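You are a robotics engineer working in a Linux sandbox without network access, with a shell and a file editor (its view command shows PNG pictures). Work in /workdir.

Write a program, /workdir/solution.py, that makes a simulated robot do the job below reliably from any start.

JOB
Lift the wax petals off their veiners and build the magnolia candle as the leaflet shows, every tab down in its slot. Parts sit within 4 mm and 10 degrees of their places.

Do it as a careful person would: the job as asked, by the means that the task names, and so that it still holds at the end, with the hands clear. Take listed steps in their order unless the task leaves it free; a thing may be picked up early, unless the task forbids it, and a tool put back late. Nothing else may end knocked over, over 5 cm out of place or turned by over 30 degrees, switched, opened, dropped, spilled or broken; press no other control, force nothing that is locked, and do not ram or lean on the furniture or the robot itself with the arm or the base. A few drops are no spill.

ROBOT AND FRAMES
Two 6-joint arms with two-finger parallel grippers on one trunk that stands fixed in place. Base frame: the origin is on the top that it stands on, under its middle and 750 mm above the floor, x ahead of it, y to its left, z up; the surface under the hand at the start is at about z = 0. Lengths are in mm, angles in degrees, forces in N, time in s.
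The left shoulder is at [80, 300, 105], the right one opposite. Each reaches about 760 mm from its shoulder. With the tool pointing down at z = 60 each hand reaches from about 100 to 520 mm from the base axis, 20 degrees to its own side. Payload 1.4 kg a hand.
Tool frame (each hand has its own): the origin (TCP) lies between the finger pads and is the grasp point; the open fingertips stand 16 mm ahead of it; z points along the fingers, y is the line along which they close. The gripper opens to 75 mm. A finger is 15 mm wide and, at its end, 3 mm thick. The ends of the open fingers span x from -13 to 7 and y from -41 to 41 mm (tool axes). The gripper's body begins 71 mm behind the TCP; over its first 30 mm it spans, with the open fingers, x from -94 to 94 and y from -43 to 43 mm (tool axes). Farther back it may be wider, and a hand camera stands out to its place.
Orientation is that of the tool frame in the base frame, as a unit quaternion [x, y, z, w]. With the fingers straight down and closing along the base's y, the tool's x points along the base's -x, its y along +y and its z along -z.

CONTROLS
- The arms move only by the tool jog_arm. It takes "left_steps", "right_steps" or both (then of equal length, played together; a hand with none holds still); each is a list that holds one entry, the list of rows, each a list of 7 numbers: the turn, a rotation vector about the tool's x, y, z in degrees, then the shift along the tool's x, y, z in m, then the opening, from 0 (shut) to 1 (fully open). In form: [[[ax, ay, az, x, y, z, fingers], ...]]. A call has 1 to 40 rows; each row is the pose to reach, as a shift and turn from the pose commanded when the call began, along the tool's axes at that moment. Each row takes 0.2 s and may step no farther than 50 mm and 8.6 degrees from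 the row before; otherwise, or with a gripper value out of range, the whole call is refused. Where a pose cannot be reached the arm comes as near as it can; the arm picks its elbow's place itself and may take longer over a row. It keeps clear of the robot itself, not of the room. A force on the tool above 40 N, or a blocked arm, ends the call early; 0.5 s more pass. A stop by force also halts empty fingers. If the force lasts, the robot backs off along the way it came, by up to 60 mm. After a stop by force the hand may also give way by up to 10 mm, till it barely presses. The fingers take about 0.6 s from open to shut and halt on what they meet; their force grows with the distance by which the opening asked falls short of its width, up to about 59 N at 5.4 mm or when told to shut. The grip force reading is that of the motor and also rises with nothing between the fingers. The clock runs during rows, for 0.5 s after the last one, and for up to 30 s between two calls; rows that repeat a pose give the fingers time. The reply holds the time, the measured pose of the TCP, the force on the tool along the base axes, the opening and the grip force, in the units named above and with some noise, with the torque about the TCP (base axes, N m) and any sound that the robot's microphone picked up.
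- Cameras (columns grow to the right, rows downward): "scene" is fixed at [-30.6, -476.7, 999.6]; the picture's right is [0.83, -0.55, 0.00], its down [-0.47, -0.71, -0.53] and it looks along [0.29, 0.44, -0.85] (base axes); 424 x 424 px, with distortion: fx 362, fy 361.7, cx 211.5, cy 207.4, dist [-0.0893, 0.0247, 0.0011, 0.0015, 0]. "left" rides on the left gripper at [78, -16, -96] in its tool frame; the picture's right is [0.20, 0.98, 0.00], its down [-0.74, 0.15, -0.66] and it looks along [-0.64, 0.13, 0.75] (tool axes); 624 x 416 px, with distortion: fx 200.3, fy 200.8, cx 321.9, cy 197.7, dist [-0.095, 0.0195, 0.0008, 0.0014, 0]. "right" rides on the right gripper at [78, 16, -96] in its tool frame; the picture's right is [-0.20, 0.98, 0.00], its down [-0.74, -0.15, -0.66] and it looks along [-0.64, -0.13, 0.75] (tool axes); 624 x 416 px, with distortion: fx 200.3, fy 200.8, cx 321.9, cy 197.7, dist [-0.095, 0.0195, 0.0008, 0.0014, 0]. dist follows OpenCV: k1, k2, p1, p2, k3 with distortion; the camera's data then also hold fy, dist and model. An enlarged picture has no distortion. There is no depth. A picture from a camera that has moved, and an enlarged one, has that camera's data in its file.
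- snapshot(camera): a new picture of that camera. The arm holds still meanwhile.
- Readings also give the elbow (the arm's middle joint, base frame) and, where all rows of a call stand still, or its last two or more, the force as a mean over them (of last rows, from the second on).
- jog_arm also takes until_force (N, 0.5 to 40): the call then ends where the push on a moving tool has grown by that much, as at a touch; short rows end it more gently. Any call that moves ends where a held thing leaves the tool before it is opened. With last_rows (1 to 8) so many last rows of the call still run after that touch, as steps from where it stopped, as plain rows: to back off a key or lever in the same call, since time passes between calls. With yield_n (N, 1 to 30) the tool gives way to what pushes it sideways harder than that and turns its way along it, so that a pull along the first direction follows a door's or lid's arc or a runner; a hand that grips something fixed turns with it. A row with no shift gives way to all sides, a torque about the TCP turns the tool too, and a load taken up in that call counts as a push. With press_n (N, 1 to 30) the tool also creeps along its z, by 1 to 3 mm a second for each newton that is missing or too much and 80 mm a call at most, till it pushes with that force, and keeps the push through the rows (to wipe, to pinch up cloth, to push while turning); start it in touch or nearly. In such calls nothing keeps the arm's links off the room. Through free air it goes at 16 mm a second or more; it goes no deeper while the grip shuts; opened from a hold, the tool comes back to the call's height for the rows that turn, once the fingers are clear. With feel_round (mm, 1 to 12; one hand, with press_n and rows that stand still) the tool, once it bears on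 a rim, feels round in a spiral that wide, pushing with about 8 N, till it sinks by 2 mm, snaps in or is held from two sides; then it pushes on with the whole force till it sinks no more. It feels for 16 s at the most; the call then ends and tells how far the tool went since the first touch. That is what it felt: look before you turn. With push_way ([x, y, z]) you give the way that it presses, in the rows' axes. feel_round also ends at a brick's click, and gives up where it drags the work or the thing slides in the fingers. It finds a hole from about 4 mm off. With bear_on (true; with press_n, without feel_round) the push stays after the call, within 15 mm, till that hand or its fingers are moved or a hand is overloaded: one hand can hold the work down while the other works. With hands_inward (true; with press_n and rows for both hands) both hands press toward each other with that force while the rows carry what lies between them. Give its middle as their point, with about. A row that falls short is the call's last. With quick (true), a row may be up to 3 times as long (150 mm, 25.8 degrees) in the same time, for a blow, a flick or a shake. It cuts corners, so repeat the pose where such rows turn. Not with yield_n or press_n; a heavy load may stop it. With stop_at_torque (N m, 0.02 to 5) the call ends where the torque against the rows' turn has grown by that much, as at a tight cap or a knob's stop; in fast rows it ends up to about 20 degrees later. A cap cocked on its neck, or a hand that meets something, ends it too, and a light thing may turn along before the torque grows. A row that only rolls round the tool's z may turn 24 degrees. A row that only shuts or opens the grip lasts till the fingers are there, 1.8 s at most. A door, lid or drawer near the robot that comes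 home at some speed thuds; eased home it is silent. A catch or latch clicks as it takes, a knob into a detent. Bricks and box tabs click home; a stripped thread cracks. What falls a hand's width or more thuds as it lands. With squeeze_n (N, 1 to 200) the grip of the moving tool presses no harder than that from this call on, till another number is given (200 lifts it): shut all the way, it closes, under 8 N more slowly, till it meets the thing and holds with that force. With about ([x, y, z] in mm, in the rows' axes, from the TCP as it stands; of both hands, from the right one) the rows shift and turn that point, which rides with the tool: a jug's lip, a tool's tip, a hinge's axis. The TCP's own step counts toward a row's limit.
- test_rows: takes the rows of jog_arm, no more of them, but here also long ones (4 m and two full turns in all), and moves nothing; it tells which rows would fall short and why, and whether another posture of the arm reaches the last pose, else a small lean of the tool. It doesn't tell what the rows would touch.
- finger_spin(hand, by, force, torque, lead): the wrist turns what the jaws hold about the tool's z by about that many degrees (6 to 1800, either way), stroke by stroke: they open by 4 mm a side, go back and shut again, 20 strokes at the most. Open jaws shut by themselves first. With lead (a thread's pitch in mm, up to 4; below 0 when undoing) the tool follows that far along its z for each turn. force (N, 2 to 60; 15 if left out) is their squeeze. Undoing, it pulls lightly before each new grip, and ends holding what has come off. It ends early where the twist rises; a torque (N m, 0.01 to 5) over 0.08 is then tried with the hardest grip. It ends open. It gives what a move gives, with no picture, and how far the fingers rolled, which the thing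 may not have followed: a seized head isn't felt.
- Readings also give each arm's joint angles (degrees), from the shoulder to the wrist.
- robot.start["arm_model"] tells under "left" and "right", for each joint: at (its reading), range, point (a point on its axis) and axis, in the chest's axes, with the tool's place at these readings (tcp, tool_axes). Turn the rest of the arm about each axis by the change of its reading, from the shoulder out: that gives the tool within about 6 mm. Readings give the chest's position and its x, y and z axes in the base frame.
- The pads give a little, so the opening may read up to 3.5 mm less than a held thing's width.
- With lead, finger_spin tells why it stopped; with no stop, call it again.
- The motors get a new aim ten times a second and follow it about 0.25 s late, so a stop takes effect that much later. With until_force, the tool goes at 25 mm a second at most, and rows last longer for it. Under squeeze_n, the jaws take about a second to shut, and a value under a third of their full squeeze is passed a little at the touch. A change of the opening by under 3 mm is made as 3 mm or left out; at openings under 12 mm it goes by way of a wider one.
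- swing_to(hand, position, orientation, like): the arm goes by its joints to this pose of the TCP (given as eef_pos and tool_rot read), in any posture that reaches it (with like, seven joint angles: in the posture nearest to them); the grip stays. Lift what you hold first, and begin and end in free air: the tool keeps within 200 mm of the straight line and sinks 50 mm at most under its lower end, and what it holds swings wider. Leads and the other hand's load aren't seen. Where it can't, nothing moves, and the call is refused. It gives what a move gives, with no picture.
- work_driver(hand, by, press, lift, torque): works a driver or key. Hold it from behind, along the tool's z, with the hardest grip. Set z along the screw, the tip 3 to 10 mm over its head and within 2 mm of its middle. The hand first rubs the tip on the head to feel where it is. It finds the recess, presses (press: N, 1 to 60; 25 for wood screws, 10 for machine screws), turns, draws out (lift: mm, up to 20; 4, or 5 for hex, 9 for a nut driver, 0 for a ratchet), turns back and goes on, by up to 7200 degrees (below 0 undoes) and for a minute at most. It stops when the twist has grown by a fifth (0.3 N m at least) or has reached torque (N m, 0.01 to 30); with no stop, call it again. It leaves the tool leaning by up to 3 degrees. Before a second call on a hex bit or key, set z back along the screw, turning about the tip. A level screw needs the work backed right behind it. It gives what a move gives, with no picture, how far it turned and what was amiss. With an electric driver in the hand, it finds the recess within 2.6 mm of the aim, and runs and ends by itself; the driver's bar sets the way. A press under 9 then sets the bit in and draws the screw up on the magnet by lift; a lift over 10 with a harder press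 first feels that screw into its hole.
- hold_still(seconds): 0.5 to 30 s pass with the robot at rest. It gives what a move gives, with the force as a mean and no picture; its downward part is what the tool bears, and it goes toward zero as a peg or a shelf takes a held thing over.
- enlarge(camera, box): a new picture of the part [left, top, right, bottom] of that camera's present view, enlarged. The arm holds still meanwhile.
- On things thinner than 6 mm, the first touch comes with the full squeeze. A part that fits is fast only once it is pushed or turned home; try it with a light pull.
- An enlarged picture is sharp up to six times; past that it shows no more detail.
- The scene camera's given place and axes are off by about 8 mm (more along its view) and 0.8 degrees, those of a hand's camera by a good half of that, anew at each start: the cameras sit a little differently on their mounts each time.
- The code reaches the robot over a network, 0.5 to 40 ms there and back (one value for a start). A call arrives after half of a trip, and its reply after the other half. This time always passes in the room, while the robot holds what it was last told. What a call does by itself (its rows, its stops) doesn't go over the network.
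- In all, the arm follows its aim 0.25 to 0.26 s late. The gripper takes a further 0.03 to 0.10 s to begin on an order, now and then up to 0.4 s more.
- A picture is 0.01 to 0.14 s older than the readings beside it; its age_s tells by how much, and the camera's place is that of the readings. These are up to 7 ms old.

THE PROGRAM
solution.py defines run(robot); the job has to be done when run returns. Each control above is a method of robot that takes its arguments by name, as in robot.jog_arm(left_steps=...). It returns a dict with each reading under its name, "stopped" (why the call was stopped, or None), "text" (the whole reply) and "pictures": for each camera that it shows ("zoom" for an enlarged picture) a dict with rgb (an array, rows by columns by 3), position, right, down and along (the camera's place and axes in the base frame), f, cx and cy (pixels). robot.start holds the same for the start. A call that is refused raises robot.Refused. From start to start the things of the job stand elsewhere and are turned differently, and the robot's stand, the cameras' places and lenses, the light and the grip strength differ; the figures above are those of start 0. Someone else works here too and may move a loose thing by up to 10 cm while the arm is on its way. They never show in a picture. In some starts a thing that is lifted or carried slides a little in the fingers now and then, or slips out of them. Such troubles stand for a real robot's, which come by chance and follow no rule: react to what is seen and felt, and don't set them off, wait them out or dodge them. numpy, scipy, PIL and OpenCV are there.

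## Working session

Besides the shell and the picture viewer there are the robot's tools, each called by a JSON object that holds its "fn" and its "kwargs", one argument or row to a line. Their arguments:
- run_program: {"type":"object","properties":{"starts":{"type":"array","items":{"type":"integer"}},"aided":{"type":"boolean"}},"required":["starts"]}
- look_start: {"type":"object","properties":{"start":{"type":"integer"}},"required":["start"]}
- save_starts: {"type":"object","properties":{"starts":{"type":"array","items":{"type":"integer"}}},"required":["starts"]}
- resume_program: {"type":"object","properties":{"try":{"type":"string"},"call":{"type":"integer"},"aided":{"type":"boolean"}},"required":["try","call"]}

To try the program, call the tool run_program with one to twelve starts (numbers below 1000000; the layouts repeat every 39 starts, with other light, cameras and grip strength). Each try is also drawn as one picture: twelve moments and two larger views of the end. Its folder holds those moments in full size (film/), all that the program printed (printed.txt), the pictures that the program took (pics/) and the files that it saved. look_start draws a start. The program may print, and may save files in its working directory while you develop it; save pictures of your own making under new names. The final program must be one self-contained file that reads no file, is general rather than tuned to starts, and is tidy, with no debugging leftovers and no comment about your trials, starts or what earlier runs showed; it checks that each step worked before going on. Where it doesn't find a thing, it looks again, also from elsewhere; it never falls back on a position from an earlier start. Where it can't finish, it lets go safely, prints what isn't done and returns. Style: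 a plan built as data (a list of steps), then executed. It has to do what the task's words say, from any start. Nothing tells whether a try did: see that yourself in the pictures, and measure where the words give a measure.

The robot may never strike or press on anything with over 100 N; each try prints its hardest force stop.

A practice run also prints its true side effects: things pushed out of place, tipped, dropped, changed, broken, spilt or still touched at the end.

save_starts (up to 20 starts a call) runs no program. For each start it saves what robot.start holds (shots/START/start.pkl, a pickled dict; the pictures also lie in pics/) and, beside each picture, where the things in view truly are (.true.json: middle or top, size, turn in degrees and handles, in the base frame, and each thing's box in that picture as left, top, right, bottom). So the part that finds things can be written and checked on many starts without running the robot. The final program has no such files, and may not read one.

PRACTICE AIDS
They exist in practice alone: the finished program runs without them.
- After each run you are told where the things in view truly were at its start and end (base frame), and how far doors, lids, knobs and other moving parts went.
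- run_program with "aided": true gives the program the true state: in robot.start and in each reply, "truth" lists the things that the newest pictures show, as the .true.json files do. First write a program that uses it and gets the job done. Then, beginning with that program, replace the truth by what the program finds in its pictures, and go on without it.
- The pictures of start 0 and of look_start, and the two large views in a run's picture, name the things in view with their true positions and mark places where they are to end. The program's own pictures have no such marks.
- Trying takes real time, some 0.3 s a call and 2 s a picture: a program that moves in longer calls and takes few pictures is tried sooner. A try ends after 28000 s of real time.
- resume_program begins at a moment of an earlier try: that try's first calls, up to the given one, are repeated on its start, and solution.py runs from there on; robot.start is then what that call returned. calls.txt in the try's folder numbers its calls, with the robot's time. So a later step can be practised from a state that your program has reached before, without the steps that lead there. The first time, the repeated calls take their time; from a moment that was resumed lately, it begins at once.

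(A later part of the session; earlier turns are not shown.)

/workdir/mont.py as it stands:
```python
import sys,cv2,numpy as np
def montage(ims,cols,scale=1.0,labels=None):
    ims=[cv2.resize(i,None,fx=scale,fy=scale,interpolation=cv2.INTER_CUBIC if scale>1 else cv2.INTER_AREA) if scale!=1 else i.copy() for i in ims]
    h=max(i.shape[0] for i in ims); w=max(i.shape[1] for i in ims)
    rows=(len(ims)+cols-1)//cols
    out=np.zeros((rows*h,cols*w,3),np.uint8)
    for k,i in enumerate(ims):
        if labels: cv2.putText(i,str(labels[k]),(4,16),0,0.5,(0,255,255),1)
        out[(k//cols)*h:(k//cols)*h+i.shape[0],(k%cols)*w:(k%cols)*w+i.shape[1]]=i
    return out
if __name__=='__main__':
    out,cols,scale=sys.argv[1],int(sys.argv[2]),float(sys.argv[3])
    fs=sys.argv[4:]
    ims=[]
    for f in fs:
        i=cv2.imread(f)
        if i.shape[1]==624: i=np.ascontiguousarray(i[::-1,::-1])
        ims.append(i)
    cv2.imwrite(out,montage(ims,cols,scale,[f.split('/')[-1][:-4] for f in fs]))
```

```bash
cd /workdir && ls -la . src exp runs && cat src/k0.py && cat exp/e4.py
```

```text
.:
total 56
drwxr-xr-x  9 agent agent 4096 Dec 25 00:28 .
drwxr-xr-x 22 root  root  4096 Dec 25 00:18 ..
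drwxr-xr-x  2 agent agent 4096 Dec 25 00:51 exp
-rw-r--r--  1 agent agent  901 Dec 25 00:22 mont.py
drwxr-xr-x  2 agent agent 4096 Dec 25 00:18 pics
drwxr-xr-x 10 agent agent 4096 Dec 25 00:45 runs
drwxr-xr-x 22 agent agent 4096 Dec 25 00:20 shots
-rw-r--r--  1 agent agent  501 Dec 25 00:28 show.py
-rw-r--r--  1 agent agent 9622 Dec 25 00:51 solution.py
drwxr-xr-x  2 agent agent 4096 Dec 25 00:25 src
drwxr-xr-x  3 agent agent 4096 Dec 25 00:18 start0
drwxr-xr-x  2 agent agent 4096 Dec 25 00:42 v

exp:
total 80
drwxr-xr-x 2 agent agent 4096 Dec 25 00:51 .
drwxr-xr-x 9 agent agent 4096 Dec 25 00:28 ..
-rw-r--r-- 1 agent agent 1815 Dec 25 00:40 armerr.py
-rw-r--r-- 1 agent agent  835 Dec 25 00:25 armfit.py
-rw-r--r-- 1 agent agent 3348 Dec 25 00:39 base0.py
-rw-r--r-- 1 agent agent 4290 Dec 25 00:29 basefit.py
-rw-r--r-- 1 agent agent  827 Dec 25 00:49 cover.py
-rw-r--r-- 1 agent agent 1814 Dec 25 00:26 e1.py
-rw-r--r-- 1 agent agent 1803 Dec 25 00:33 e2.py
-rw-r--r-- 1 agent agent  659 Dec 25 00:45 e3.py
-rw-r--r-- 1 agent agent 3907 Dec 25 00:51 e4.py
-rw-r--r-- 1 agent agent 1571 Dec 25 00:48 fing.py
-rw-r--r-- 1 agent agent 3129 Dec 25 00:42 petal0.py
-rw-r--r-- 1 agent agent 3791 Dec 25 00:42 petalfit.py
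-rw-r--r-- 1 agent agent  448 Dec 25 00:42 pink.npy
-rw-r--r-- 1 agent agent  485 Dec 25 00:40 small.py
-rw-r--r-- 1 agent agent  483 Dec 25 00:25 t1.py
-rw-r--r-- 1 agent agent 1895 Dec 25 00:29 vis.py
-rw-r--r-- 1 agent agent  448 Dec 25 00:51 white.npy

runs:
total 40
drwxr-xr-x 10 agent agent 4096 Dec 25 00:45 .
drwxr-xr-x  9 agent agent 4096 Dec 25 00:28 ..
drwxr-xr-x  3 agent agent 4096 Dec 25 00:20 002_start1
drwxr-xr-x  4 agent agent 4096 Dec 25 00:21 003_start0
drwxr-xr-x  4 agent agent 4096 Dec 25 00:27 004_start0
drwxr-xr-x  4 agent agent 4096 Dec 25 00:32 005_start0
drwxr-xr-x  4 agent agent 4096 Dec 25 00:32 005_start39
drwxr-xr-x  4 agent agent 4096 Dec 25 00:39 006_start0
drwxr-xr-x  4 agent agent 4096 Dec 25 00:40 006_start39
drwxr-xr-x  4 agent agent 4096 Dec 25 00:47 007_start0

src:
total 16
drwxr-xr-x 2 agent agent 4096 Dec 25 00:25 .
drwxr-xr-x 9 agent agent 4096 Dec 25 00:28 ..
-rw-r--r-- 1 agent agent 5715 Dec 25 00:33 k0.py
import numpy as np, pickle, cv2
from scipy.spatial.transform import Rotation as Ro
np.set_printoptions(precision=2,suppress=True,linewidth=170)
SIDE={'left':1.0,'right':-1.0}
DOWN=np.diag([-1.,1.,-1.])
def rot(ax,deg): return Ro.from_rotvec(np.eye(3)['xyz'.index(ax)]*np.radians(deg)).as_matrix()
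def pose(R,p):
    T=np.eye(4);T[:3,:3]=R;T[:3,3]=p;return T
def inv(T): return pose(T[:3,:3].T,-T[:3,:3].T@T[:3,3])
def fk(h,j):
    s=SIDE[h];a,b,c,d,e,g=-s*j[0],j[1],j[3],j[4],s*(j[5]-90),-s*j[6]
    R=rot('z',a);p=np.array([60,300*s,105.])+R@[20,0,0]
    R=R@rot('y',b);p=p+R@[0,0,264]
    R=R@rot('y',c-90);p=p+R@[245,0,60]
    R=R@rot('y',d-90);p=p+R@[0,0,-74]
    R=R@rot('x',e)@DOWN@rot('z',g)
    return pose(R,p+R@[44,0,166.3])
def ik(h,T):
    s=SIDE[h];R=T[:3,:3];W=T[:3,3]-R@[44,0,166.3]-[60,300*s,105]
    a=np.degrees(np.arctan2(W[1],W[0]));Q=rot('z',-a)@R@DOWN
    e=np.degrees(np.arcsin(-Q[1,2]));t=np.degrees(np.arctan2(Q[0,2],Q[2,2]))
    g=-np.degrees(np.arctan2(Q[1,0],Q[1,1]))
    r=np.hypot(W[0],W[1])-20+74*np.sin(np.radians(t));z=W[2]+74*np.cos(np.radians(t))
    L2=np.hypot(245,60);D=np.hypot(r,z);cc=(D*D-264**2-L2**2)/(2*264*L2)
    if abs(cc)>1: return None
    k=np.arccos(cc);b=np.degrees(np.arctan2(r,z)-np.arctan2(L2*np.sin(k),264+L2*cc))
    c=np.degrees(k)+np.degrees(np.arctan2(60,245));d=t+180-b-c
    return np.array([-s*a,b,0,c,d,90+s*e,-s*g])
LO=np.array([-148,-88,-1,2,-88,2,-118.]);HI=np.array([173,118,1,175,88,178,118.])
def margin(h,T):
    j=ik(h,T)
    return -99 if j is None else np.delete(np.minimum(j-LO,HI-j),2).min()
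def rd(r,h): return pose(Ro.from_quat(r[h+'_tool_rot']).as_matrix(),r[h+'_eef_pos'])
def cam_in_tool(h):
    s=SIDE[h]
    z=np.array([-0.64,0.13*s,0.755]);z/=np.linalg.norm(z);x=np.array([0.2*s,0.98,0]);x-=z*(x@z);x/=np.linalg.norm(x)
    return pose(np.c_[x,np.cross(z,x),z],[78,-16*s,-96])
def campose(p): return pose(np.c_[p['right'],p['down'],p['along']],p['position'])
def project(p,X):
    C=campose(p);c=(np.atleast_2d(X)-C[:3,3])@C[:3,:3];u=c[:,:2]/c[:,2:]
    if 'dist' in p:
        k1,k2,p1,p2,_=p['dist'];r2=(u*u).sum(1,keepdims=True);x,y=u[:,:1],u[:,1:]
        u=u*(1+k1*r2+k2*r2*r2)+np.c_[2*p1*x*y+p2*(r2+2*x*x),p1*(r2+2*y*y)+2*p2*x*y]
    return u*[p['f'],p.get('fy',p['f'])]+[p['cx'],p['cy']]
class Rig:
    def __init__(s,robot):
        s.r=robot;s.last=robot.start;s.log=[];s.cmd={h:rd(robot.start,h) for h in SIDE};s.grip={h:1.0 for h in SIDE}
        s.lens={k:{a:b for a,b in v.items() if a!='rgb'} for k,v in robot.start['pictures'].items()}
    def T(s,h): return fk(h,s.last[h+'_joint angles']) if 0 else rd(s.last,h)
    def swing(s,h,T):
        j=ik(h,T)
        s.last=s.r.swing_to(hand=h,position=list(T[:3,3]),orientation=list(Ro.from_matrix(T[:3,:3]).as_quat()),like=list(j));s.cmd[h]=T
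        return s.last
    def jog(s,h,T,n=None,grip=None,hold=0,step=25,turn=6,**kw):
        D=inv(s.cmd[h])@T;rv=Ro.from_matrix(D[:3,:3]).as_rotvec(degrees=True)
        if grip is not None: s.grip[h]=grip
        n=n or int(max(1,np.ceil(np.linalg.norm(D[:3,3])/step),np.ceil(np.linalg.norm(rv)/turn)))
        rows=[[*map(float,rv*k/n),*map(float,D[:3,3]*k/n/1000),s.grip[h]] for k in range(1,n+1)]
        rows+=[rows[-1]]*hold
        s.last=s.r.jog_arm(**{h+'_steps':[rows]},**kw);s.cmd[h]=T
        return s.last
    def move(s,h,T,hold=0,step=30,turn=7):
        j0=ik(h,s.cmd[h]);j1=ik(h,T);n=1
        while True:
            Ts=[fk(h,j0+(j1-j0)*k/n) for k in range(n+1)];D=[inv(a)@b for a,b in zip(Ts,Ts[1:])]
            if max(np.linalg.norm(d[:3,3]) for d in D)<step and max(np.degrees(Ro.from_matrix(d[:3,:3]).magnitude()) for d in D)<turn: break
            n+=1
        Ts=Ts[1:]+[T]*hold
        while Ts:
            part,Ts=Ts[:22],Ts[22:];rows=[]
            for P in part:
                D=inv(s.cmd[h])@P;rows.append([*map(float,Ro.from_matrix(D[:3,:3]).as_rotvec(degrees=True)),*map(float,D[:3,3]/1000),s.grip[h]])
            s.last=s.r.jog_arm(**{h+'_steps':[rows]});s.cmd[h]=part[-1]
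            extra=[l for l in s.last['text'].split('\n') if not l.startswith(('left_','right_','time_s','chest','left joints','right joints'))]
            if extra or s.last['stopped']: print('NOTE',h,s.last['stopped'],extra,j1)
        return s.last
    def wait(s,t): s.last=s.r.hold_still(seconds=t);return s.last
    def keep(s,p,tag,cam,r):
        s.log.append(dict(tag=tag,cam=cam,pic=p,truth=r.get('truth'),cmd=s.cmd.get(cam),rd={k:v for k,v in s.last.items() if k not in('pictures','text','truth','arm_model')}));return p
    def snap(s,cam,tag=''):
        r=s.r.snapshot(camera=cam);return s.keep(r['pictures'][cam],tag,cam,r)
    def zoom(s,cam,X,size,tag=''):
        p=dict(s.lens[cam])
        if cam!='scene':
            C=s.T(cam)@cam_in_tool(cam);p.update(position=C[:3,3],right=C[:3,0],down=C[:3,1],along=C[:3,2])
        u=project(p,X)[0];dz=(np.array(X)-p['position'])@p['along'];hh=size/2*p['f']/dz;w=hh*(1.5 if cam!='scene' else 1)
        W,H=(624,416) if cam!='scene' else (424,424)
        box=[max(0,u[0]-w),max(0,u[1]-hh),min(W,u[0]+w),min(H,u[1]+hh)]
        if box[2]-box[0]<20 or box[3]-box[1]<20: print('no view',tag);return
        r=s.r.enlarge(camera=cam,box=[int(round(b)) for b in box]);return s.keep(r['pictures']['zoom'],tag,cam,r)
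    def save(s,n='log.pkl'): pickle.dump(s.log,open(n,'wb'))
def toolR(yaw,lean=0,side=0):
    """tool -x points along azimuth yaw; lean>0 swings the fingertips toward that azimuth"""
    return rot('z',yaw)@rot('y',-lean)@rot('x',side)@DOWN
def look_pose(h,X,yaw,lean,dist,off=12):
    R=toolR(yaw,lean);C=cam_in_tool(h)
    d=C[:3,:3]@[0,-np.sin(np.radians(off)),np.cos(np.radians(off))]
    return pose(R,np.array(X)-R@(C[:3,3]+d*dist))
import time
OFF={'left':np.array([-1.23,-0.18,0,0.98,-0.31,-2.4,0.87]),'right':np.array([1.39,-1.69,0,2.84,-4.45,0.31,2.24])}
class Arm:
    def __init__(s,g,h):
        s.g=g;s.h=h;s.band=np.array([[.35,1.1,0,1.0,.7,.55,.7]]*2);s.o=1.0
        T=pose(toolR(0),[370,300*SIDE[h],160]);g.swing(h,T);s.c=ik(h,T);g.wait(1)
    @property
    def q(s):
        r=s.g.last;j=np.array(r[s.h+'_joint angles']);p=fk(s.h,j)[:3,3]
        J=np.array([(fk(s.h,j+np.eye(7)[i]*.01)[:3,3]-p)/.01 for i in range(7)]).T
        return j+J.T@np.linalg.solve(J@J.T+np.eye(3)*4,np.array(r[s.h+'_eef_pos'])-p)
    def T(s): return fk(s.h,s.q+OFF[s.h])
    def send(s,cs,**kw):
        while cs:
            part,cs=cs[:22],cs[22:];I=inv(fk(s.h,s.c));rows=[]
            for c in part:
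                D=I@fk(s.h,c);rows.append([*map(float,Ro.from_matrix(D[:3,:3]).as_rotvec(degrees=True)),*map(float,D[:3,3]/1000),float(s.o)])
            r=s.g.last=s.g.r.jog_arm(**{s.h+'_steps':[rows]},**kw);s.c=part[-1]
            extra=[l for l in r['text'].split('\n') if not l.startswith(('left_','right_','time_s','chest','left joints','right joints'))]
            if extra or r['stopped']: print('NOTE',r['stopped'],extra)
    def go(s,T,step=30,hold=3,learn=True,dead=0.04):
        q0=s.q;q1=ik(s.h,T)-OFF[s.h];d=q1-q0;sg=np.sign(d)*(abs(d)>dead);b=np.where(sg>0,s.band[0],s.band[1]);n=1
        c0=np.where(sg!=0,q0+sg*b,q0);c1=np.where(sg!=0,q1+sg*b,q0)
        while True:
            cs=[c0+(c1-c0)*k/n for k in range(n+1)];Ts=[fk(s.h,c) for c in cs];D=[inv(a)@b for a,b in zip(Ts,Ts[1:])]
            if max(np.linalg.norm(x[:3,3]) for x in D)<step and max(np.degrees(Ro.from_matrix(x[:3,:3]).magnitude()) for x in D)<min(6,step/3): break
            n+=1
        s.send(cs+[c1]*hold);q=s.q;moved=(sg!=0)&((q-q0)*sg>0.06)
        for i in np.nonzero(moved)[0]:
            k=0 if sg[i]>0 else 1
            if learn: s.band[k,i]+=0.6*((c1[i]-q[i])*sg[i]-s.band[k,i])
        return T[:3,3]-s.T()[:3,3],np.delete(q1-q,2)
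    def fine(s,T,n=3,tol=0.4,**kw):
        for i in range(n):
            e,dq=s.go(T,**kw);print('   fine',i,e,dq)
            if np.linalg.norm(e)<tol: break
    def grip(s,w,**kw):
        s.o=w/75;s.send([s.c]*6,**kw);r=s.g.last;print('grip',w,kw,r[s.h+'_gripper_width'],r[s.h+'_gripper_force'])
def up(T,z): return pose(np.eye(3),[0,0,z])@T
def run(robot):
    g=Rig(robot);A={h:Arm(g,h) for h in SIDE}
    def show(tag,h):
        g.zoom(h,(g.T(h)@[0,0,12,1])[:3],95,tag);print(tag,[(t['centre'],t['yaw'],t['tilt']) for t in g.log[-1]['truth'] if np.linalg.norm(np.array(t['centre'])-g.T(h)[:3,3])<60],g.last[h+'_gripper_width'],g.last[h+'_wrist_force'])
    for kind,h,fam,th,root,yaw,tilt,gp,w in(('white','left','A',12,[165.5,101.8,10.5],24,39,[32,0,22.5],56),('pink','right','A',15,[149,-143.1,6.9],80,59,[17,0,33],40)):
        a=A[h];P=pose(rot('z',yaw)@rot('y',tilt),root);R=rot('y',th-tilt)@DOWN@(np.eye(3) if fam=='A' else rot('z',180));G=pose(R,gp-R@[0,0,9]);T=P@G
        print(kind,T[:3,3],margin(h,T));t0=time.time();s0=g.last['time_s']
        a.go(up(T,100));a.grip(w+16);a.fine(up(T,30));show('pre',h);a.fine(T,step=8);show('at',h)
        print('real',time.time()-t0,'sim',g.last['time_s']-s0)
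        a.grip(0,squeeze_n=4);show('shut',h);a.go(up(T,40),step=8);show('lift',h)
        U=pose(rot('z',yaw),[root[0],root[1],50]);a.go(U@G);show('upright',h)
        for sq in (8,15):
            a.grip(0,squeeze_n=sq);show('sq%d'%sq,h)
        a.grip(0,squeeze_n=4)
        for z in (20,14,12,10,7,4):
            U[2,3]=z-(3 if kind=='pink' else 0);a.fine(U@G,n=2,step=3,learn=z>13);show('press%d'%z,h)
        a.go(up(U@G,40),step=8);show('after',h)
        for sq in (25,40,200):
            a.grip(0,squeeze_n=sq);show('sq%d'%sq,h)
        a.go(up(T,8),step=8);a.grip(w+16);a.go(up(T,100));show('left',h);print(a.band)
        a.go(pose(toolR(0),[370,300*SIDE[h],160]))
    g.save()
```

```bash
cd /workdir && cat exp/vis.py exp/base0.py exp/petal0.py && python3 -c "
import numpy as np
print(np.load('exp/white.npy').round(3).tolist());print(np.load('exp/pink.npy').round(3).tolist())"
```

```text
import sys;sys.path.insert(0,'src');sys.path.insert(0,'.')
from k0 import *
from mont import montage
from scipy.optimize import least_squares
from scipy.ndimage import gaussian_filter1d
def T6(v): return pose(Ro.from_rotvec(v[:3]).as_matrix(),v[3:6])
def ap(T,X): return X@T[:3,:3].T+T[:3,3]
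def pin(p,Xc): return Xc[...,:2]/Xc[...,2:]*p['f']+[p['cx'],p['cy']]
def sample(F,uv):
    sh=uv.shape[:-1];uv=uv.reshape(-1,2).astype(np.float32);n=len(uv);pad=(-n)%1000
    uv=np.r_[uv,np.zeros((pad,2),np.float32)].reshape(-1,1000,2)
    o=cv2.remap(F,uv,None,cv2.INTER_LINEAR,borderMode=cv2.BORDER_REPLICATE)
    return o.reshape((-1,)+F.shape[2:])[:n].reshape(sh+F.shape[2:])
def search(F,uv,nrm,rad,step=0.5):
    """largest rise of F along nrm"""
    s=np.arange(-rad-1,rad+1+1e-6,step);tan=nrm[:,::-1]*[1,-1]
    P=sum(sample(F,uv[:,None]+s[None,:,None]*nrm[:,None]+k*tan[:,None]) for k in(-1,0,1))/3
    G=gaussian_filter1d(P,0.6/step,axis=1,order=1)/step
    k=np.argmax((G*np.exp(-0.5*(s/(rad*1.2))**2))[:,2:-2],1)+2;i=np.arange(len(k))
    a,b,c=G[i,k-1],G[i,k],G[i,k+1];d=np.clip(0.5*(a-c)/np.minimum(a-2*b+c,-1e-9),-1,1)
    H,W=F.shape[:2];ok=(uv[:,0]>3)&(uv[:,0]<W-4)&(uv[:,1]>3)&(uv[:,1]<H-4)
    return s[k]+d*step,b*ok
def draw(p,uvs,scale=2,flip=True,crop=None):
    im=cv2.resize(np.ascontiguousarray(p['rgb'][:,:,::-1]),None,fx=scale,fy=scale,interpolation=cv2.INTER_CUBIC)
    cols=[(0,0,255),(255,0,0),(0,255,255),(255,255,0),(255,0,255)]
    for c,uv in zip(cols,uvs):
        for u in uv:
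            if np.isfinite(u).all() and abs(u).max()<5000: cv2.circle(im,tuple(np.round(((u+0.5)*scale-0.5)*16).astype(int)),16,c,-1,cv2.LINE_AA,4)
    if crop is not None:
        a=np.concatenate(uvs);lo=np.maximum(((a.min(0)-crop)*scale).astype(int),0);hi=((a.max(0)+crop)*scale).astype(int);im=im[lo[1]:hi[1],lo[0]:hi[0]]
    return np.ascontiguousarray(im[::-1,::-1]) if flip else im
from vis import *
SL=[]
for k in range(5):
    SL.append(pose(rot('z',72*k),rot('z',72*k)@[32,0,28]));SL.append(pose(rot('z',72*k+36),rot('z',72*k+36)@[18,0,36]))
X=[];N=[]
for S in SL:
    for n,h,t,l in(([1,0,0],2.22,[0,1,0],5.32),([-1,0,0],2.22,[0,1,0],5.32),([0,1,0],5.32,[1,0,0],2.22),([0,-1,0],5.32,[1,0,0],2.22)):
        n=np.array(n,float);t=np.array(t,float)
        for u in ([-.7,-.35,0,.35,.7] if n[0] else [-.4,.4]):
            X.append(ap(S,n*h+t*u*l-[0,0,1.22]));N.append(S[:3,:3]@n)
SX=np.array(X);SN=np.array(N);a=np.radians(np.arange(0,360,4));RN=np.c_[np.cos(a),np.sin(a),0*a]
def bmodel(eye):
    v=eye-SX;vis=((-SN+[0,0,1])*v).sum(1)/np.linalg.norm(v,axis=1)/1.414
    X=[SX,SX+1.22*SN+[0,0,1.22]];N=[SN,SN];K=[0,1];V=[vis>0.3,(vis>0.3)|(vis<0)];n=RN
    for R,z,f,k in((40.12,28,1.3,2),(62,14,2.2,3)):
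        c=n*(R-f)+[0,0,z-f];v=eye-c;v/=np.linalg.norm(v,axis=1)[:,None];vr=(v*n).sum(1);m=(n*v[:,2:]-vr[:,None]*[0,0,1]);m/=np.linalg.norm(m,axis=1)[:,None]
        X.append(c+f*m);N.append(n);K.append(k);V.append(vr<-0.05)
        if k==2: X.append(n*R+[0,0,14]);N.append(n);K.append(k);V.append(vr>0.1)
    K=np.concatenate([[k]*len(x) for k,x in zip(K,X)]);V=np.concatenate(V)
    return np.concatenate(X)[V],np.concatenate(N)[V],K[V]
def bfeats(p):
    I=cv2.GaussianBlur(p['rgb'].astype(np.float32),(0,0),0.5);g=np.log(I[...,1]+10);b=np.log((I[...,2]+10)/(I[...,1]+10))
    return [g,g,b,-b]
def jac(p,T,X,nr):
    c=ap(T,X);g=np.c_[nr,-(nr*c[:,:2]).sum(1)/c[:,2]]*p['f']/c[:,2:];g=g@T[:3,:3]
    return np.c_[np.cross(X,g),g]
def fitbase(p,T):
    F=bfeats(p);g=F[0];k=p['f']/T[2,3]
    D=cv2.GaussianBlur(g,(0,0),4*k)-cv2.GaussianBlur(g,(0,0),k);best=(-9,)
    D=D*(cv2.GaussianBlur((F[2]<-0.27).astype(np.float32),(0,0),2.5*k)>0.5)
    sh=np.stack(np.meshgrid(*[np.arange(-35,36,1.)*k]*2),-1).reshape(-1,1,2)
    for yaw in range(-8,9,2):
      for sc in(0.92,0.96,1,1.04,1.08):
        Tt=T@pose(rot('z',yaw),[0,0,0]);Tt[:3,3]*=sc
        uv=pin(p,ap(Tt,np.array([S[:3,3] for S in SL]+[[0,0,36]])));s=sample(D,uv+sh).mean(1);i=s.argmax()
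        if s[i]>best[0]: best=(s[i],Tt,sh[i,0],yaw,sc)
    Tt=best[1];c=ap(Tt,np.array([0,0,32.]));c2=c/c[2]+np.r_[best[2]/p['f'],0]
    T=pose(Ro.align_vectors([c2/np.linalg.norm(c2)],[c/np.linalg.norm(c)])[0].as_matrix(),[0,0,0])@Tt
    for it,rad in enumerate([8,6,5,4,3,2,2,1.5,1.5]):
        X,N,K=bmodel(inv(T)[:3,3]);uv=pin(p,ap(T,X));t=pin(p,ap(T,X+0.1*np.cross([0,0,1],N)))-uv;nr=t[:,::-1]*[1,-1];nr/=np.linalg.norm(nr,axis=1)[:,None];nr*=np.sign((nr*(pin(p,ap(T,X+0.1*N))-uv)).sum(1))[:,None]
        d=np.zeros(len(X));w=d.copy()
        for k in range(4):
            m=K==k;d[m],w[m]=search(F[k],uv[m],nr[m],rad)
        ok=(w>np.array([0.06,0.02,0.03,0.015])[K])&((K!=1)|(it>4));J=jac(p,T,X,nr)[ok];d=d[ok];v=np.zeros(6)
        for k in range(6):
            r=d-J@v;w=1/(1+(r/max(0.3,rad/5))**2);v=np.linalg.solve(J.T@(J*w[:,None])+np.eye(6)*1e-3,J.T@(w*d))
        T=T@T6(v)
    return T,(abs(r)<0.4).sum()/len(X)
if __name__=='__main__':
  for run in sys.argv[1:]:
    L=pickle.load(open(run+'/log.pkl','rb'));W=pose(rot('z',-108),[335,45,0]);q=[]
    for e in L:
        if e['tag'] in('base','small'):
            e['T'],e['q']=fitbase(e['pic'],inv(campose(e['pic']))@W);q.append(e['q'])
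    print(np.round(q,2));pickle.dump(L,open(run+'/log2.pkl','wb'))
from vis import *
from scipy.interpolate import CubicSpline
UK=np.array([0,.07,.15,.25,.35,.45,.55,.65,.75,.83,.9,.95,.985,1]);UU=np.r_[0,.035,.07,.11,np.arange(.15,.86,.05),.88,.91,.935,.955,.972,.985,.995]
V=np.array([-1,-.75,-.5,-.25,0,.25,.5,.75,1]);NK=len(UK)-1
def init(kind):
    u=UK[:-1]
    if kind=='white': L,th,W,cup=74,[68,56,45],28,5
    else: L,th,W,cup=54,[32,32,22],17.5,4
    w=W*np.interp(u,[0,.15,.35,.62,.8,.9,.95,.985],[4.7/W,.48 if kind=='white' else .36,.8 if kind=='white' else .68,1,.88,.66,.48,.27])
    return np.r_[L,th,0,1.75,4.75,12,1.2,0.6,3,2,0,0,w,cup*(w/W)**2]
def verts(P):
    L,a,b,c,c3,tx,ty,Lt,chy,chx,t0,t1,x0,z0=P[:14];w=P[14:14+NK];h=P[14+NK:]
    uu=np.linspace(0,1,201);q=2*uu-1;th=np.radians(b+(c-a)/2*q+((a+c)/2-b)*q*q+c3*q*(q*q-1))
    cx=x0+np.r_[0,np.cumsum(np.sin((th[1:]+th[:-1])/2))]*L/200;cz=z0+np.r_[0,np.cumsum(np.cos((th[1:]+th[:-1])/2))]*L/200
    f=lambda y:np.interp(UU,uu,y);th=f(th);C=np.c_[f(cx),0*UU,f(cz)];N=np.c_[-np.cos(th),0*UU,np.sin(th)]
    sp=lambda y:CubicSpline(np.sqrt(1-UK)[::-1],np.r_[y,0][::-1])(np.sqrt(1-UU))
    w=sp(w);h=sp(h);t=t0+(t1-t0)*UU
    M=C[:,None]+N[:,None]*(h[:,None]*V**2)[...,None]+(w[:,None]*V)[...,None]*[0,1,0]
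    top=M+N[:,None]*t[:,None,None]/2;bot=M-N[:,None]*t[:,None,None]/2
    blade=np.concatenate([top,bot[:,::-1]],1)
    ring=lambda x,y,z:[[-x,-y,z],[-x,y,z],[x,y,z],[x,-y,z]]
    tab=np.array([ring(tx-chx,ty-chy,-Lt),ring(tx,ty,-Lt+2.0),ring(tx,ty,-Lt*.66),ring(tx,ty,-Lt*.33),ring(tx,ty,0)])
    return np.r_[blade.reshape(-1,3),tab.reshape(-1,3)]
def tube(n,m,o):
    F=[]
    for i in range(n-1):
        for j in range(m):
            a,b,c,d=i*m+j,i*m+(j+1)%m,(i+1)*m+(j+1)%m,(i+1)*m+j;F+=[(a,b,c),(a,c,d)]
    for j in range(m//2-1):
        a,b,c,d=j,j+1,m-2-j,m-1-j;k=(n-1)*m;F+=[(a,c,b),(a,d,c),(k+a,k+b,k+c),(k+a,k+c,k+d)]
    return np.array(F)+o
FA=np.r_[tube(len(UU),18,0),tube(5,4,len(UU)*18)]
ed={}
for i,f in enumerate(FA):
    for k in range(3): ed.setdefault(tuple(sorted((f[k],f[(k+1)%3]))),[]).append((i,f[(k+2)%3]))
EV=np.array(list(ed));EF=np.array([[a[0] for a in v] for v in ed.values()]);EO=np.array([v[0][1] for v in ed.values()])
def cr(a,b): return a[...,0]*b[...,1]-a[...,1]*b[...,0]
def sil(p,T,X,gap=5):
    uv=pin(p,ap(T,X));s=cr(uv[FA[:,1]]-uv[FA[:,0]],uv[FA[:,2]]-uv[FA[:,0]])>0;e=np.nonzero(s[EF[:,0]]!=s[EF[:,1]])[0]
    m=np.zeros(p['rgb'].shape[:2],np.uint8)
    for f in np.round(uv[FA[s]]*16).astype(np.int32): cv2.fillConvexPoly(m,f,1,8,4)
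    d=uv[EV[e,1]]-uv[EV[e,0]];l=np.linalg.norm(d,axis=1);n=np.round(l/gap+0.2).astype(int);k=np.repeat(np.arange(len(e)),n);t=(np.concatenate([np.arange(i) for i in n])+.5)/n[k]
    e=e[k];nr=d[k][:,::-1]*[1,-1]/l[k,None];nr*=-np.sign(((uv[EO[e]]-uv[EV[e,0]])*nr).sum(1))[:,None]
    q=uv[EV[e,0]]+d[k]*t[:,None];ok=sample(m.astype(np.float32),q+1.6*nr)<0.3
    return EV[e][ok],t[ok],nr[ok],m
def onedge(X,ev,t): return X[ev[:,0]]*(1-t[:,None])+X[ev[:,1]]*t[:,None]
def pfeat(p):
    I=cv2.GaussianBlur(p['rgb'].astype(np.float32),(0,0),0.5);k=np.median(I[...,0]/(I[...,1]+1));
    return np.tanh((I[...,0]-min(k,0.85)*I[...,1])/30),I
[69.629, 32.873, 68.419, 45.352, 3.631, 1.932, 4.851, 13.857, 0.981, 0.148, 2.937, 2.878, -0.846, -1.099, 3.599, 10.55, 15.514, 20.712, 24.674, 27.173, 28.131, 27.742, 25.712, 22.561, 18.159, 13.215, 7.076, -0.227, 0.583, 1.6, 2.7, 4.832, 7.219, 7.717, 6.925, 6.623, 5.495, 3.421, 1.508, 0.236]
[60.383, 12.539, 43.739, 25.31, 1.082, 1.836, 5.075, 11.058, 1.184, -0.027, 2.953, 2.795, -1.134, -1.844, 5.244, 5.266, 7.331, 11.191, 15.145, 18.322, 20.046, 20.038, 18.626, 16.334, 13.096, 9.503, 4.953, -0.776, 0.308, 0.591, 0.612, 1.44, 3.517, 4.624, 3.856, 3.771, 3.352, 1.959, 0.639, 0.067]
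```

```bash
cd /workdir && sed -i "s/\[165.5,101.8,10.5\],24,39,\[32,0,22.5\]/[167.0,102.5,11.5],23.6,39.45,[30,0,26.8]/; s/\[149,-143.1,6.9\],80,59,\[17,0,33\]/[149,-143.4,6.7],80,59.4,[17,0,31.5]/" exp/e4.py && grep -n "for kind" exp/e4.py && cat src/k0.py exp/e4.py > solution.py; ls shots/0 start0/pics; python3 - <<'E'
import json,glob
f=glob.glob('/workdir/shots/0/*scene*.true.json')+glob.glob('/workdir/shots/0/pics/*scene*.true.json')
d=json.load(open(f[0]))
print(type(d), d.keys() if isinstance(d,dict) else len(d))
for t in (d if isinstance(d,list) else d['things']): print(t)
E
```

```text
44:    for kind,h,fam,th,root,yaw,tilt,gp,w in(('white','left','A',12,[167.0,102.5,11.5],23.6,39.45,[30,0,26.8],56),('pink','right','A',15,[149,-143.4,6.7],80,59.4,[17,0,31.5],40)):
shots/0:
pics
start.pkl

start0/pics:
000_left.json
000_left.png
000_right.json
000_right.png
000_scene.json
000_scene.png
<class 'dict'> dict_keys(['time_s', 'things'])
{'name': 'large white petal', 'centre': [193.0, 114.0, 2.0], 'size': [60.0, 54.0, 49.0], 'yaw': 24.0, 'tilt': 39, 'foot_top_z': [-36.0, 40.0], 'box': [159, 200, 178, 219]}
{'name': 'large white petal', 'centre': [171.0, 290.0, 5.0], 'size': [60.0, 54.0, 49.0], 'yaw': 96.0, 'tilt': 43, 'foot_top_z': [-41.0, 51.0], 'box': [127, 166, 147, 182]}
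{'name': 'large white petal', 'centre': [296.0, 485.0, 2.0], 'size': [60.0, 54.0, 49.0], 'yaw': -126.0, 'tilt': 39, 'foot_top_z': [-36.0, 40.0], 'box': [134, 120, 149, 136]}
{'name': 'large white petal', 'centre': [479.0, 293.0, 2.0], 'size': [60.0, 54.0, 49.0], 'yaw': 84.0, 'tilt': 39, 'foot_top_z': [-36.0, 40.0], 'box': [201, 131, 217, 147]}
{'name': 'large white petal', 'centre': [463.0, 111.0, 2.0], 'size': [60.0, 54.0, 49.0], 'yaw': 150.0, 'tilt': 39, 'foot_top_z': [-36.0, 40.0], 'box': [225, 165, 246, 179]}
{'name': 'small pink petal', 'centre': [456.0, -45.0, 2.0], 'size': [37.0, 39.0, 58.0], 'yaw': -165.0, 'tilt': 59, 'foot_top_z': [-29.0, 32.0], 'box': [252, 199, 268, 214]}
{'name': 'small pink petal', 'centre': [242.0, 24.0, 2.0], 'size': [37.0, 39.0, 58.0], 'yaw': 12.0, 'tilt': 59, 'foot_top_z': [-29.0, 32.0], 'box': [186, 213, 204, 229]}
{'name': 'small pink petal', 'centre': [253.0, -343.0, 2.0], 'size': [37.0, 39.0, 58.0], 'yaw': 84.0, 'tilt': 59, 'foot_top_z': [-29.0, 32.0], 'box': [259, 304, 276, 327]}
{'name': 'small pink petal', 'centre': [338.0, -51.0, 2.0], 'size': [37.0, 39.0, 58.0], 'yaw': 81.0, 'tilt': 59, 'foot_top_z': [-29.0, 32.0], 'box': [225, 216, 238, 233]}
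{'name': 'small pink petal', 'centre': [153.0, -120.0, 2.0], 'size': [37.0, 39.0, 58.0], 'yaw': 80.0, 'tilt': 59, 'foot_top_z': [-29.0, 32.0], 'box': [186, 262, 201, 282]}
{'name': 'yellow candle heart', 'centre': [501.0, -409.0, 26.0], 'size': [21.0, 21.0, 52.0], 'yaw': 30.0, 'tilt': 0, 'foot_top_z': [0.0, 52.0], 'box': [347, 279, 357, 289]}
{'name': 'peg block', 'centre': [395.0, -325.0, 8.0], 'size': [45.0, 45.0, 16.0], 'yaw': -90.0, 'tilt': 0, 'foot_top_z': [0.0, 16.0], 'box': [293, 272, 315, 294]}
{'name': 'large casting veiner', 'centre': [399.0, 330.0, 19.0], 'size': [67.0, 47.0, 38.0], 'yaw': 0.0, 'tilt': 0, 'foot_top_z': [0.0, 38.0], 'box': [178, 131, 197, 148]}
{'name': 'large casting veiner', 'centre': [399.0, 245.0, 19.0], 'size': [67.0, 47.0, 38.0], 'yaw': 0.0, 'tilt': 0, 'foot_top_z': [0.0, 38.0], 'box': [190, 146, 209, 163]}
{'name': 'small casting veiner', 'centre': [392.0, -240.0, 22.0], 'size': [52.0, 34.0, 45.0], 'yaw': 0.0, 'tilt': 0, 'foot_top_z': [0.0, 45.0], 'box': [282, 253, 293, 268]}
{'name': 'small casting veiner', 'centre': [267.0, -295.0, 22.0], 'size': [52.0, 34.0, 45.0], 'yaw': 0.0, 'tilt': 0, 'foot_top_z': [0.0, 45.0], 'box': [253, 290, 272, 307]}
```

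View /workdir/start0/pics/000_scene.png

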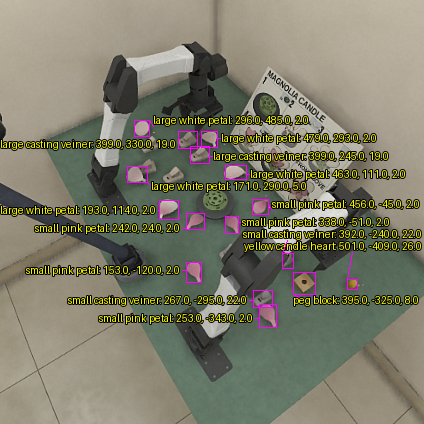

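{"fn": "run_program", "kwargs": {
  "starts": [0],
  "aided": true
}}

```text
start 0: the program crashed; ended at 78 s after 59 calls; force stops 0; side effects: none; picture: runs/008_start0/film.png
truly, at the start (base frame, mm): large white petal middle [193.0, 114.0, 2.0], turned 24.0 degrees; large white petal middle [171.0, 290.0, 5.0], turned 96.0 degrees; large white petal middle [296.0, 485.0, 2.0], turned -126.0 degrees; large white petal middle [479.0, 293.0, 2.0], turned 84.0 degrees; large white petal middle [463.0, 111.0, 2.0], turned 150.0 degrees; small pink petal middle [456.0, -45.0, 2.0], turned -165.0 degrees; small pink petal middle [242.0, 24.0, 2.0], turned 12.0 degrees; small pink petal middle [253.0, -343.0, 2.0], turned 84.0 degrees; small pink petal middle [338.0, -51.0, 2.0], turned 81.0 degrees; small pink petal middle [153.0, -120.0, 2.0], turned 80.0 degrees; yellow candle heart middle [501.0, -409.0, 26.0], turned 30.0 degrees; peg block middle [395.0, -325.0, 8.0], turned -90.0 degrees; large casting veiner middle [399.0, 330.0, 19.0], turned 0.0 degrees; large casting veiner middle [399.0, 245.0, 19.0], turned 0.0 degrees; small casting veiner middle [392.0, -240.0, 22.0], turned 0.0 degrees; small casting veiner middle [267.0, -295.0, 22.0], turned 0.0 degrees
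truly, at the end (base frame, mm): large white petal middle [191.0, 114.0, 2.0], turned 22.0 degrees; large white petal middle [171.0, 290.0, 5.0], turned 96.0 degrees; large white petal middle [296.0, 485.0, 2.0], turned -126.0 degrees; large white petal middle [479.0, 293.0, 2.0], turned 84.0 degrees; large white petal middle [463.0, 111.0, 2.0], turned 150.0 degrees; small pink petal middle [456.0, -45.0, 2.0], turned -165.0 degrees; small pink petal middle [242.0, 24.0, 2.0], turned 12.0 degrees; small pink petal middle [253.0, -343.0, 2.0], turned 84.0 degrees; small pink petal middle [338.0, -51.0, 2.0], turned 81.0 degrees; small pink petal middle [153.0, -120.0, 2.0], turned 80.0 degrees; yellow candle heart middle [501.0, -409.0, 26.0], turned 30.0 degrees; small casting veiner middle [267.0, -125.0, 22.0], turned 0.0 degrees; small casting veiner middle [267.0, -210.0, 22.0], turned 0.0 degrees; large casting veiner middle [399.0, 330.0, 19.0], turned 0.0 degrees; large casting veiner middle [399.0, 245.0, 19.0], turned 0.0 degrees; small casting veiner middle [392.0, -155.0, 22.0], turned 0.0 degrees
  0.03 -0.3  -0.27  0.06]
press12 [([191.0, 115.0, 23.0], 23.0, 4)] 54.1 [0.2, -0.2, 2.1]
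   fine 0 [-0.7  -1.09 -2.15] [ 0.    0.21  0.28 -0.57 -0.38  0.05]
   fine 1 [-0.9  -1.13 -1.77] [-0.02  0.19  0.19 -0.44 -0.46  0.04]
press10 [([191.0, 115.0, 22.0], 23.0, 5)] 54.1 [1.2, 0.5, 2.5]
   fine 0 [-1.16 -0.67 -1.64] [-0.06  0.25  0.09 -0.23 -0.53 -0.05]
   fine 1 [-1.61 -0.98 -0.13] [ 0.06  0.26 -0.28  0.28 -0.55  0.05]
press7 [([190.0, 114.0, 19.0], 23.0, 12)] 54.1 [0.1, -1.5, 3.4]
   fine 0 [-1.34 -0.53 -1.36] [-0.08  0.2   0.06 -0.14 -0.6  -0.06]
   fine 1 [-2.14 -0.8  -1.18] [ 0.21  0.19  0.04  0.05 -0.49  0.44]
press4 [([190.0, 113.0, 17.0], 22.0, 14)] 54.1 [-1.0, -0.1, 3.0]
after [([188.0, 113.0, 57.0], 23.0, 14)] 54.1 [0.5, 1.3, -1.8]
grip 0 {'squeeze_n': 25} 53.6 21.0
sq25 [([188.0, 113.0, 57.0], 23.0, 14)] 53.6 [1.2, -0.7, -1.2]
grip 0 {'squeeze_n': 40} 53.4 34.4
sq40 [([187.0, 112.0, 57.0], 23.0, 15)] 53.4 [0.8, -0.2, -1.2]
grip 0 {'squeeze_n': 200} 53.4 58.3
sq200 [([187.0, 112.0, 57.0], 23.0, 15)] 53.4 [0.2, 0.5, -1.3]
grip 72 {} 72.2 0.1
left [] 72.2 [-0.4, 0.0, -1.8]
[[0.29 0.57 0.   0.71 0.54 0.71 0.61]
 [0.3  0.65 0.   0.97 0.78 0.71 0.5 ]]
pink [ 155.62 -105.88   16.8 ] 25.48282110704261
NOTE None ['right hand out of reach, approached as far as the arm can: row 9 (row 9: joint 4 at its end (1 is at the shoulder); short by 11.0 mm and 3.0 degrees)']
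grip 56 {} 55.9 0.1
Traceback (most recent call last):
  File "solution.py", line 145, in run
    a.go(up(T,100));a.grip(w+16);a.fine(up(T,30));show('pre',h);a.fine(T,step=8);show('at',h)
                                 ~~~~~~^^^^^^^^^^
  File "solution.py", line 133, in fine
    e,dq=s.go(T,**kw);print('   fine',i,e,dq)
         ~~~~^^^^^^^^
  File "solution.py", line 126, in go
    s.send(cs+[c1]*hold);q=s.q;moved=(sg!=0)&((q-q0)*sg>0.06)
    ~~~~~~^^^^^^^^^^^^^^
  File "solution.py", line 116, in send
    r=s.g.last=s.g.r.jog_arm(**{s.h+'_steps':[rows]},**kw);s.c=part[-1]
               ~~~~~~~~~~~~~^^^^^^^^^^^^^^^^^^^^^^^^^^^^^^
Refused: row 1 steps farther than a row can; nothing moved
```

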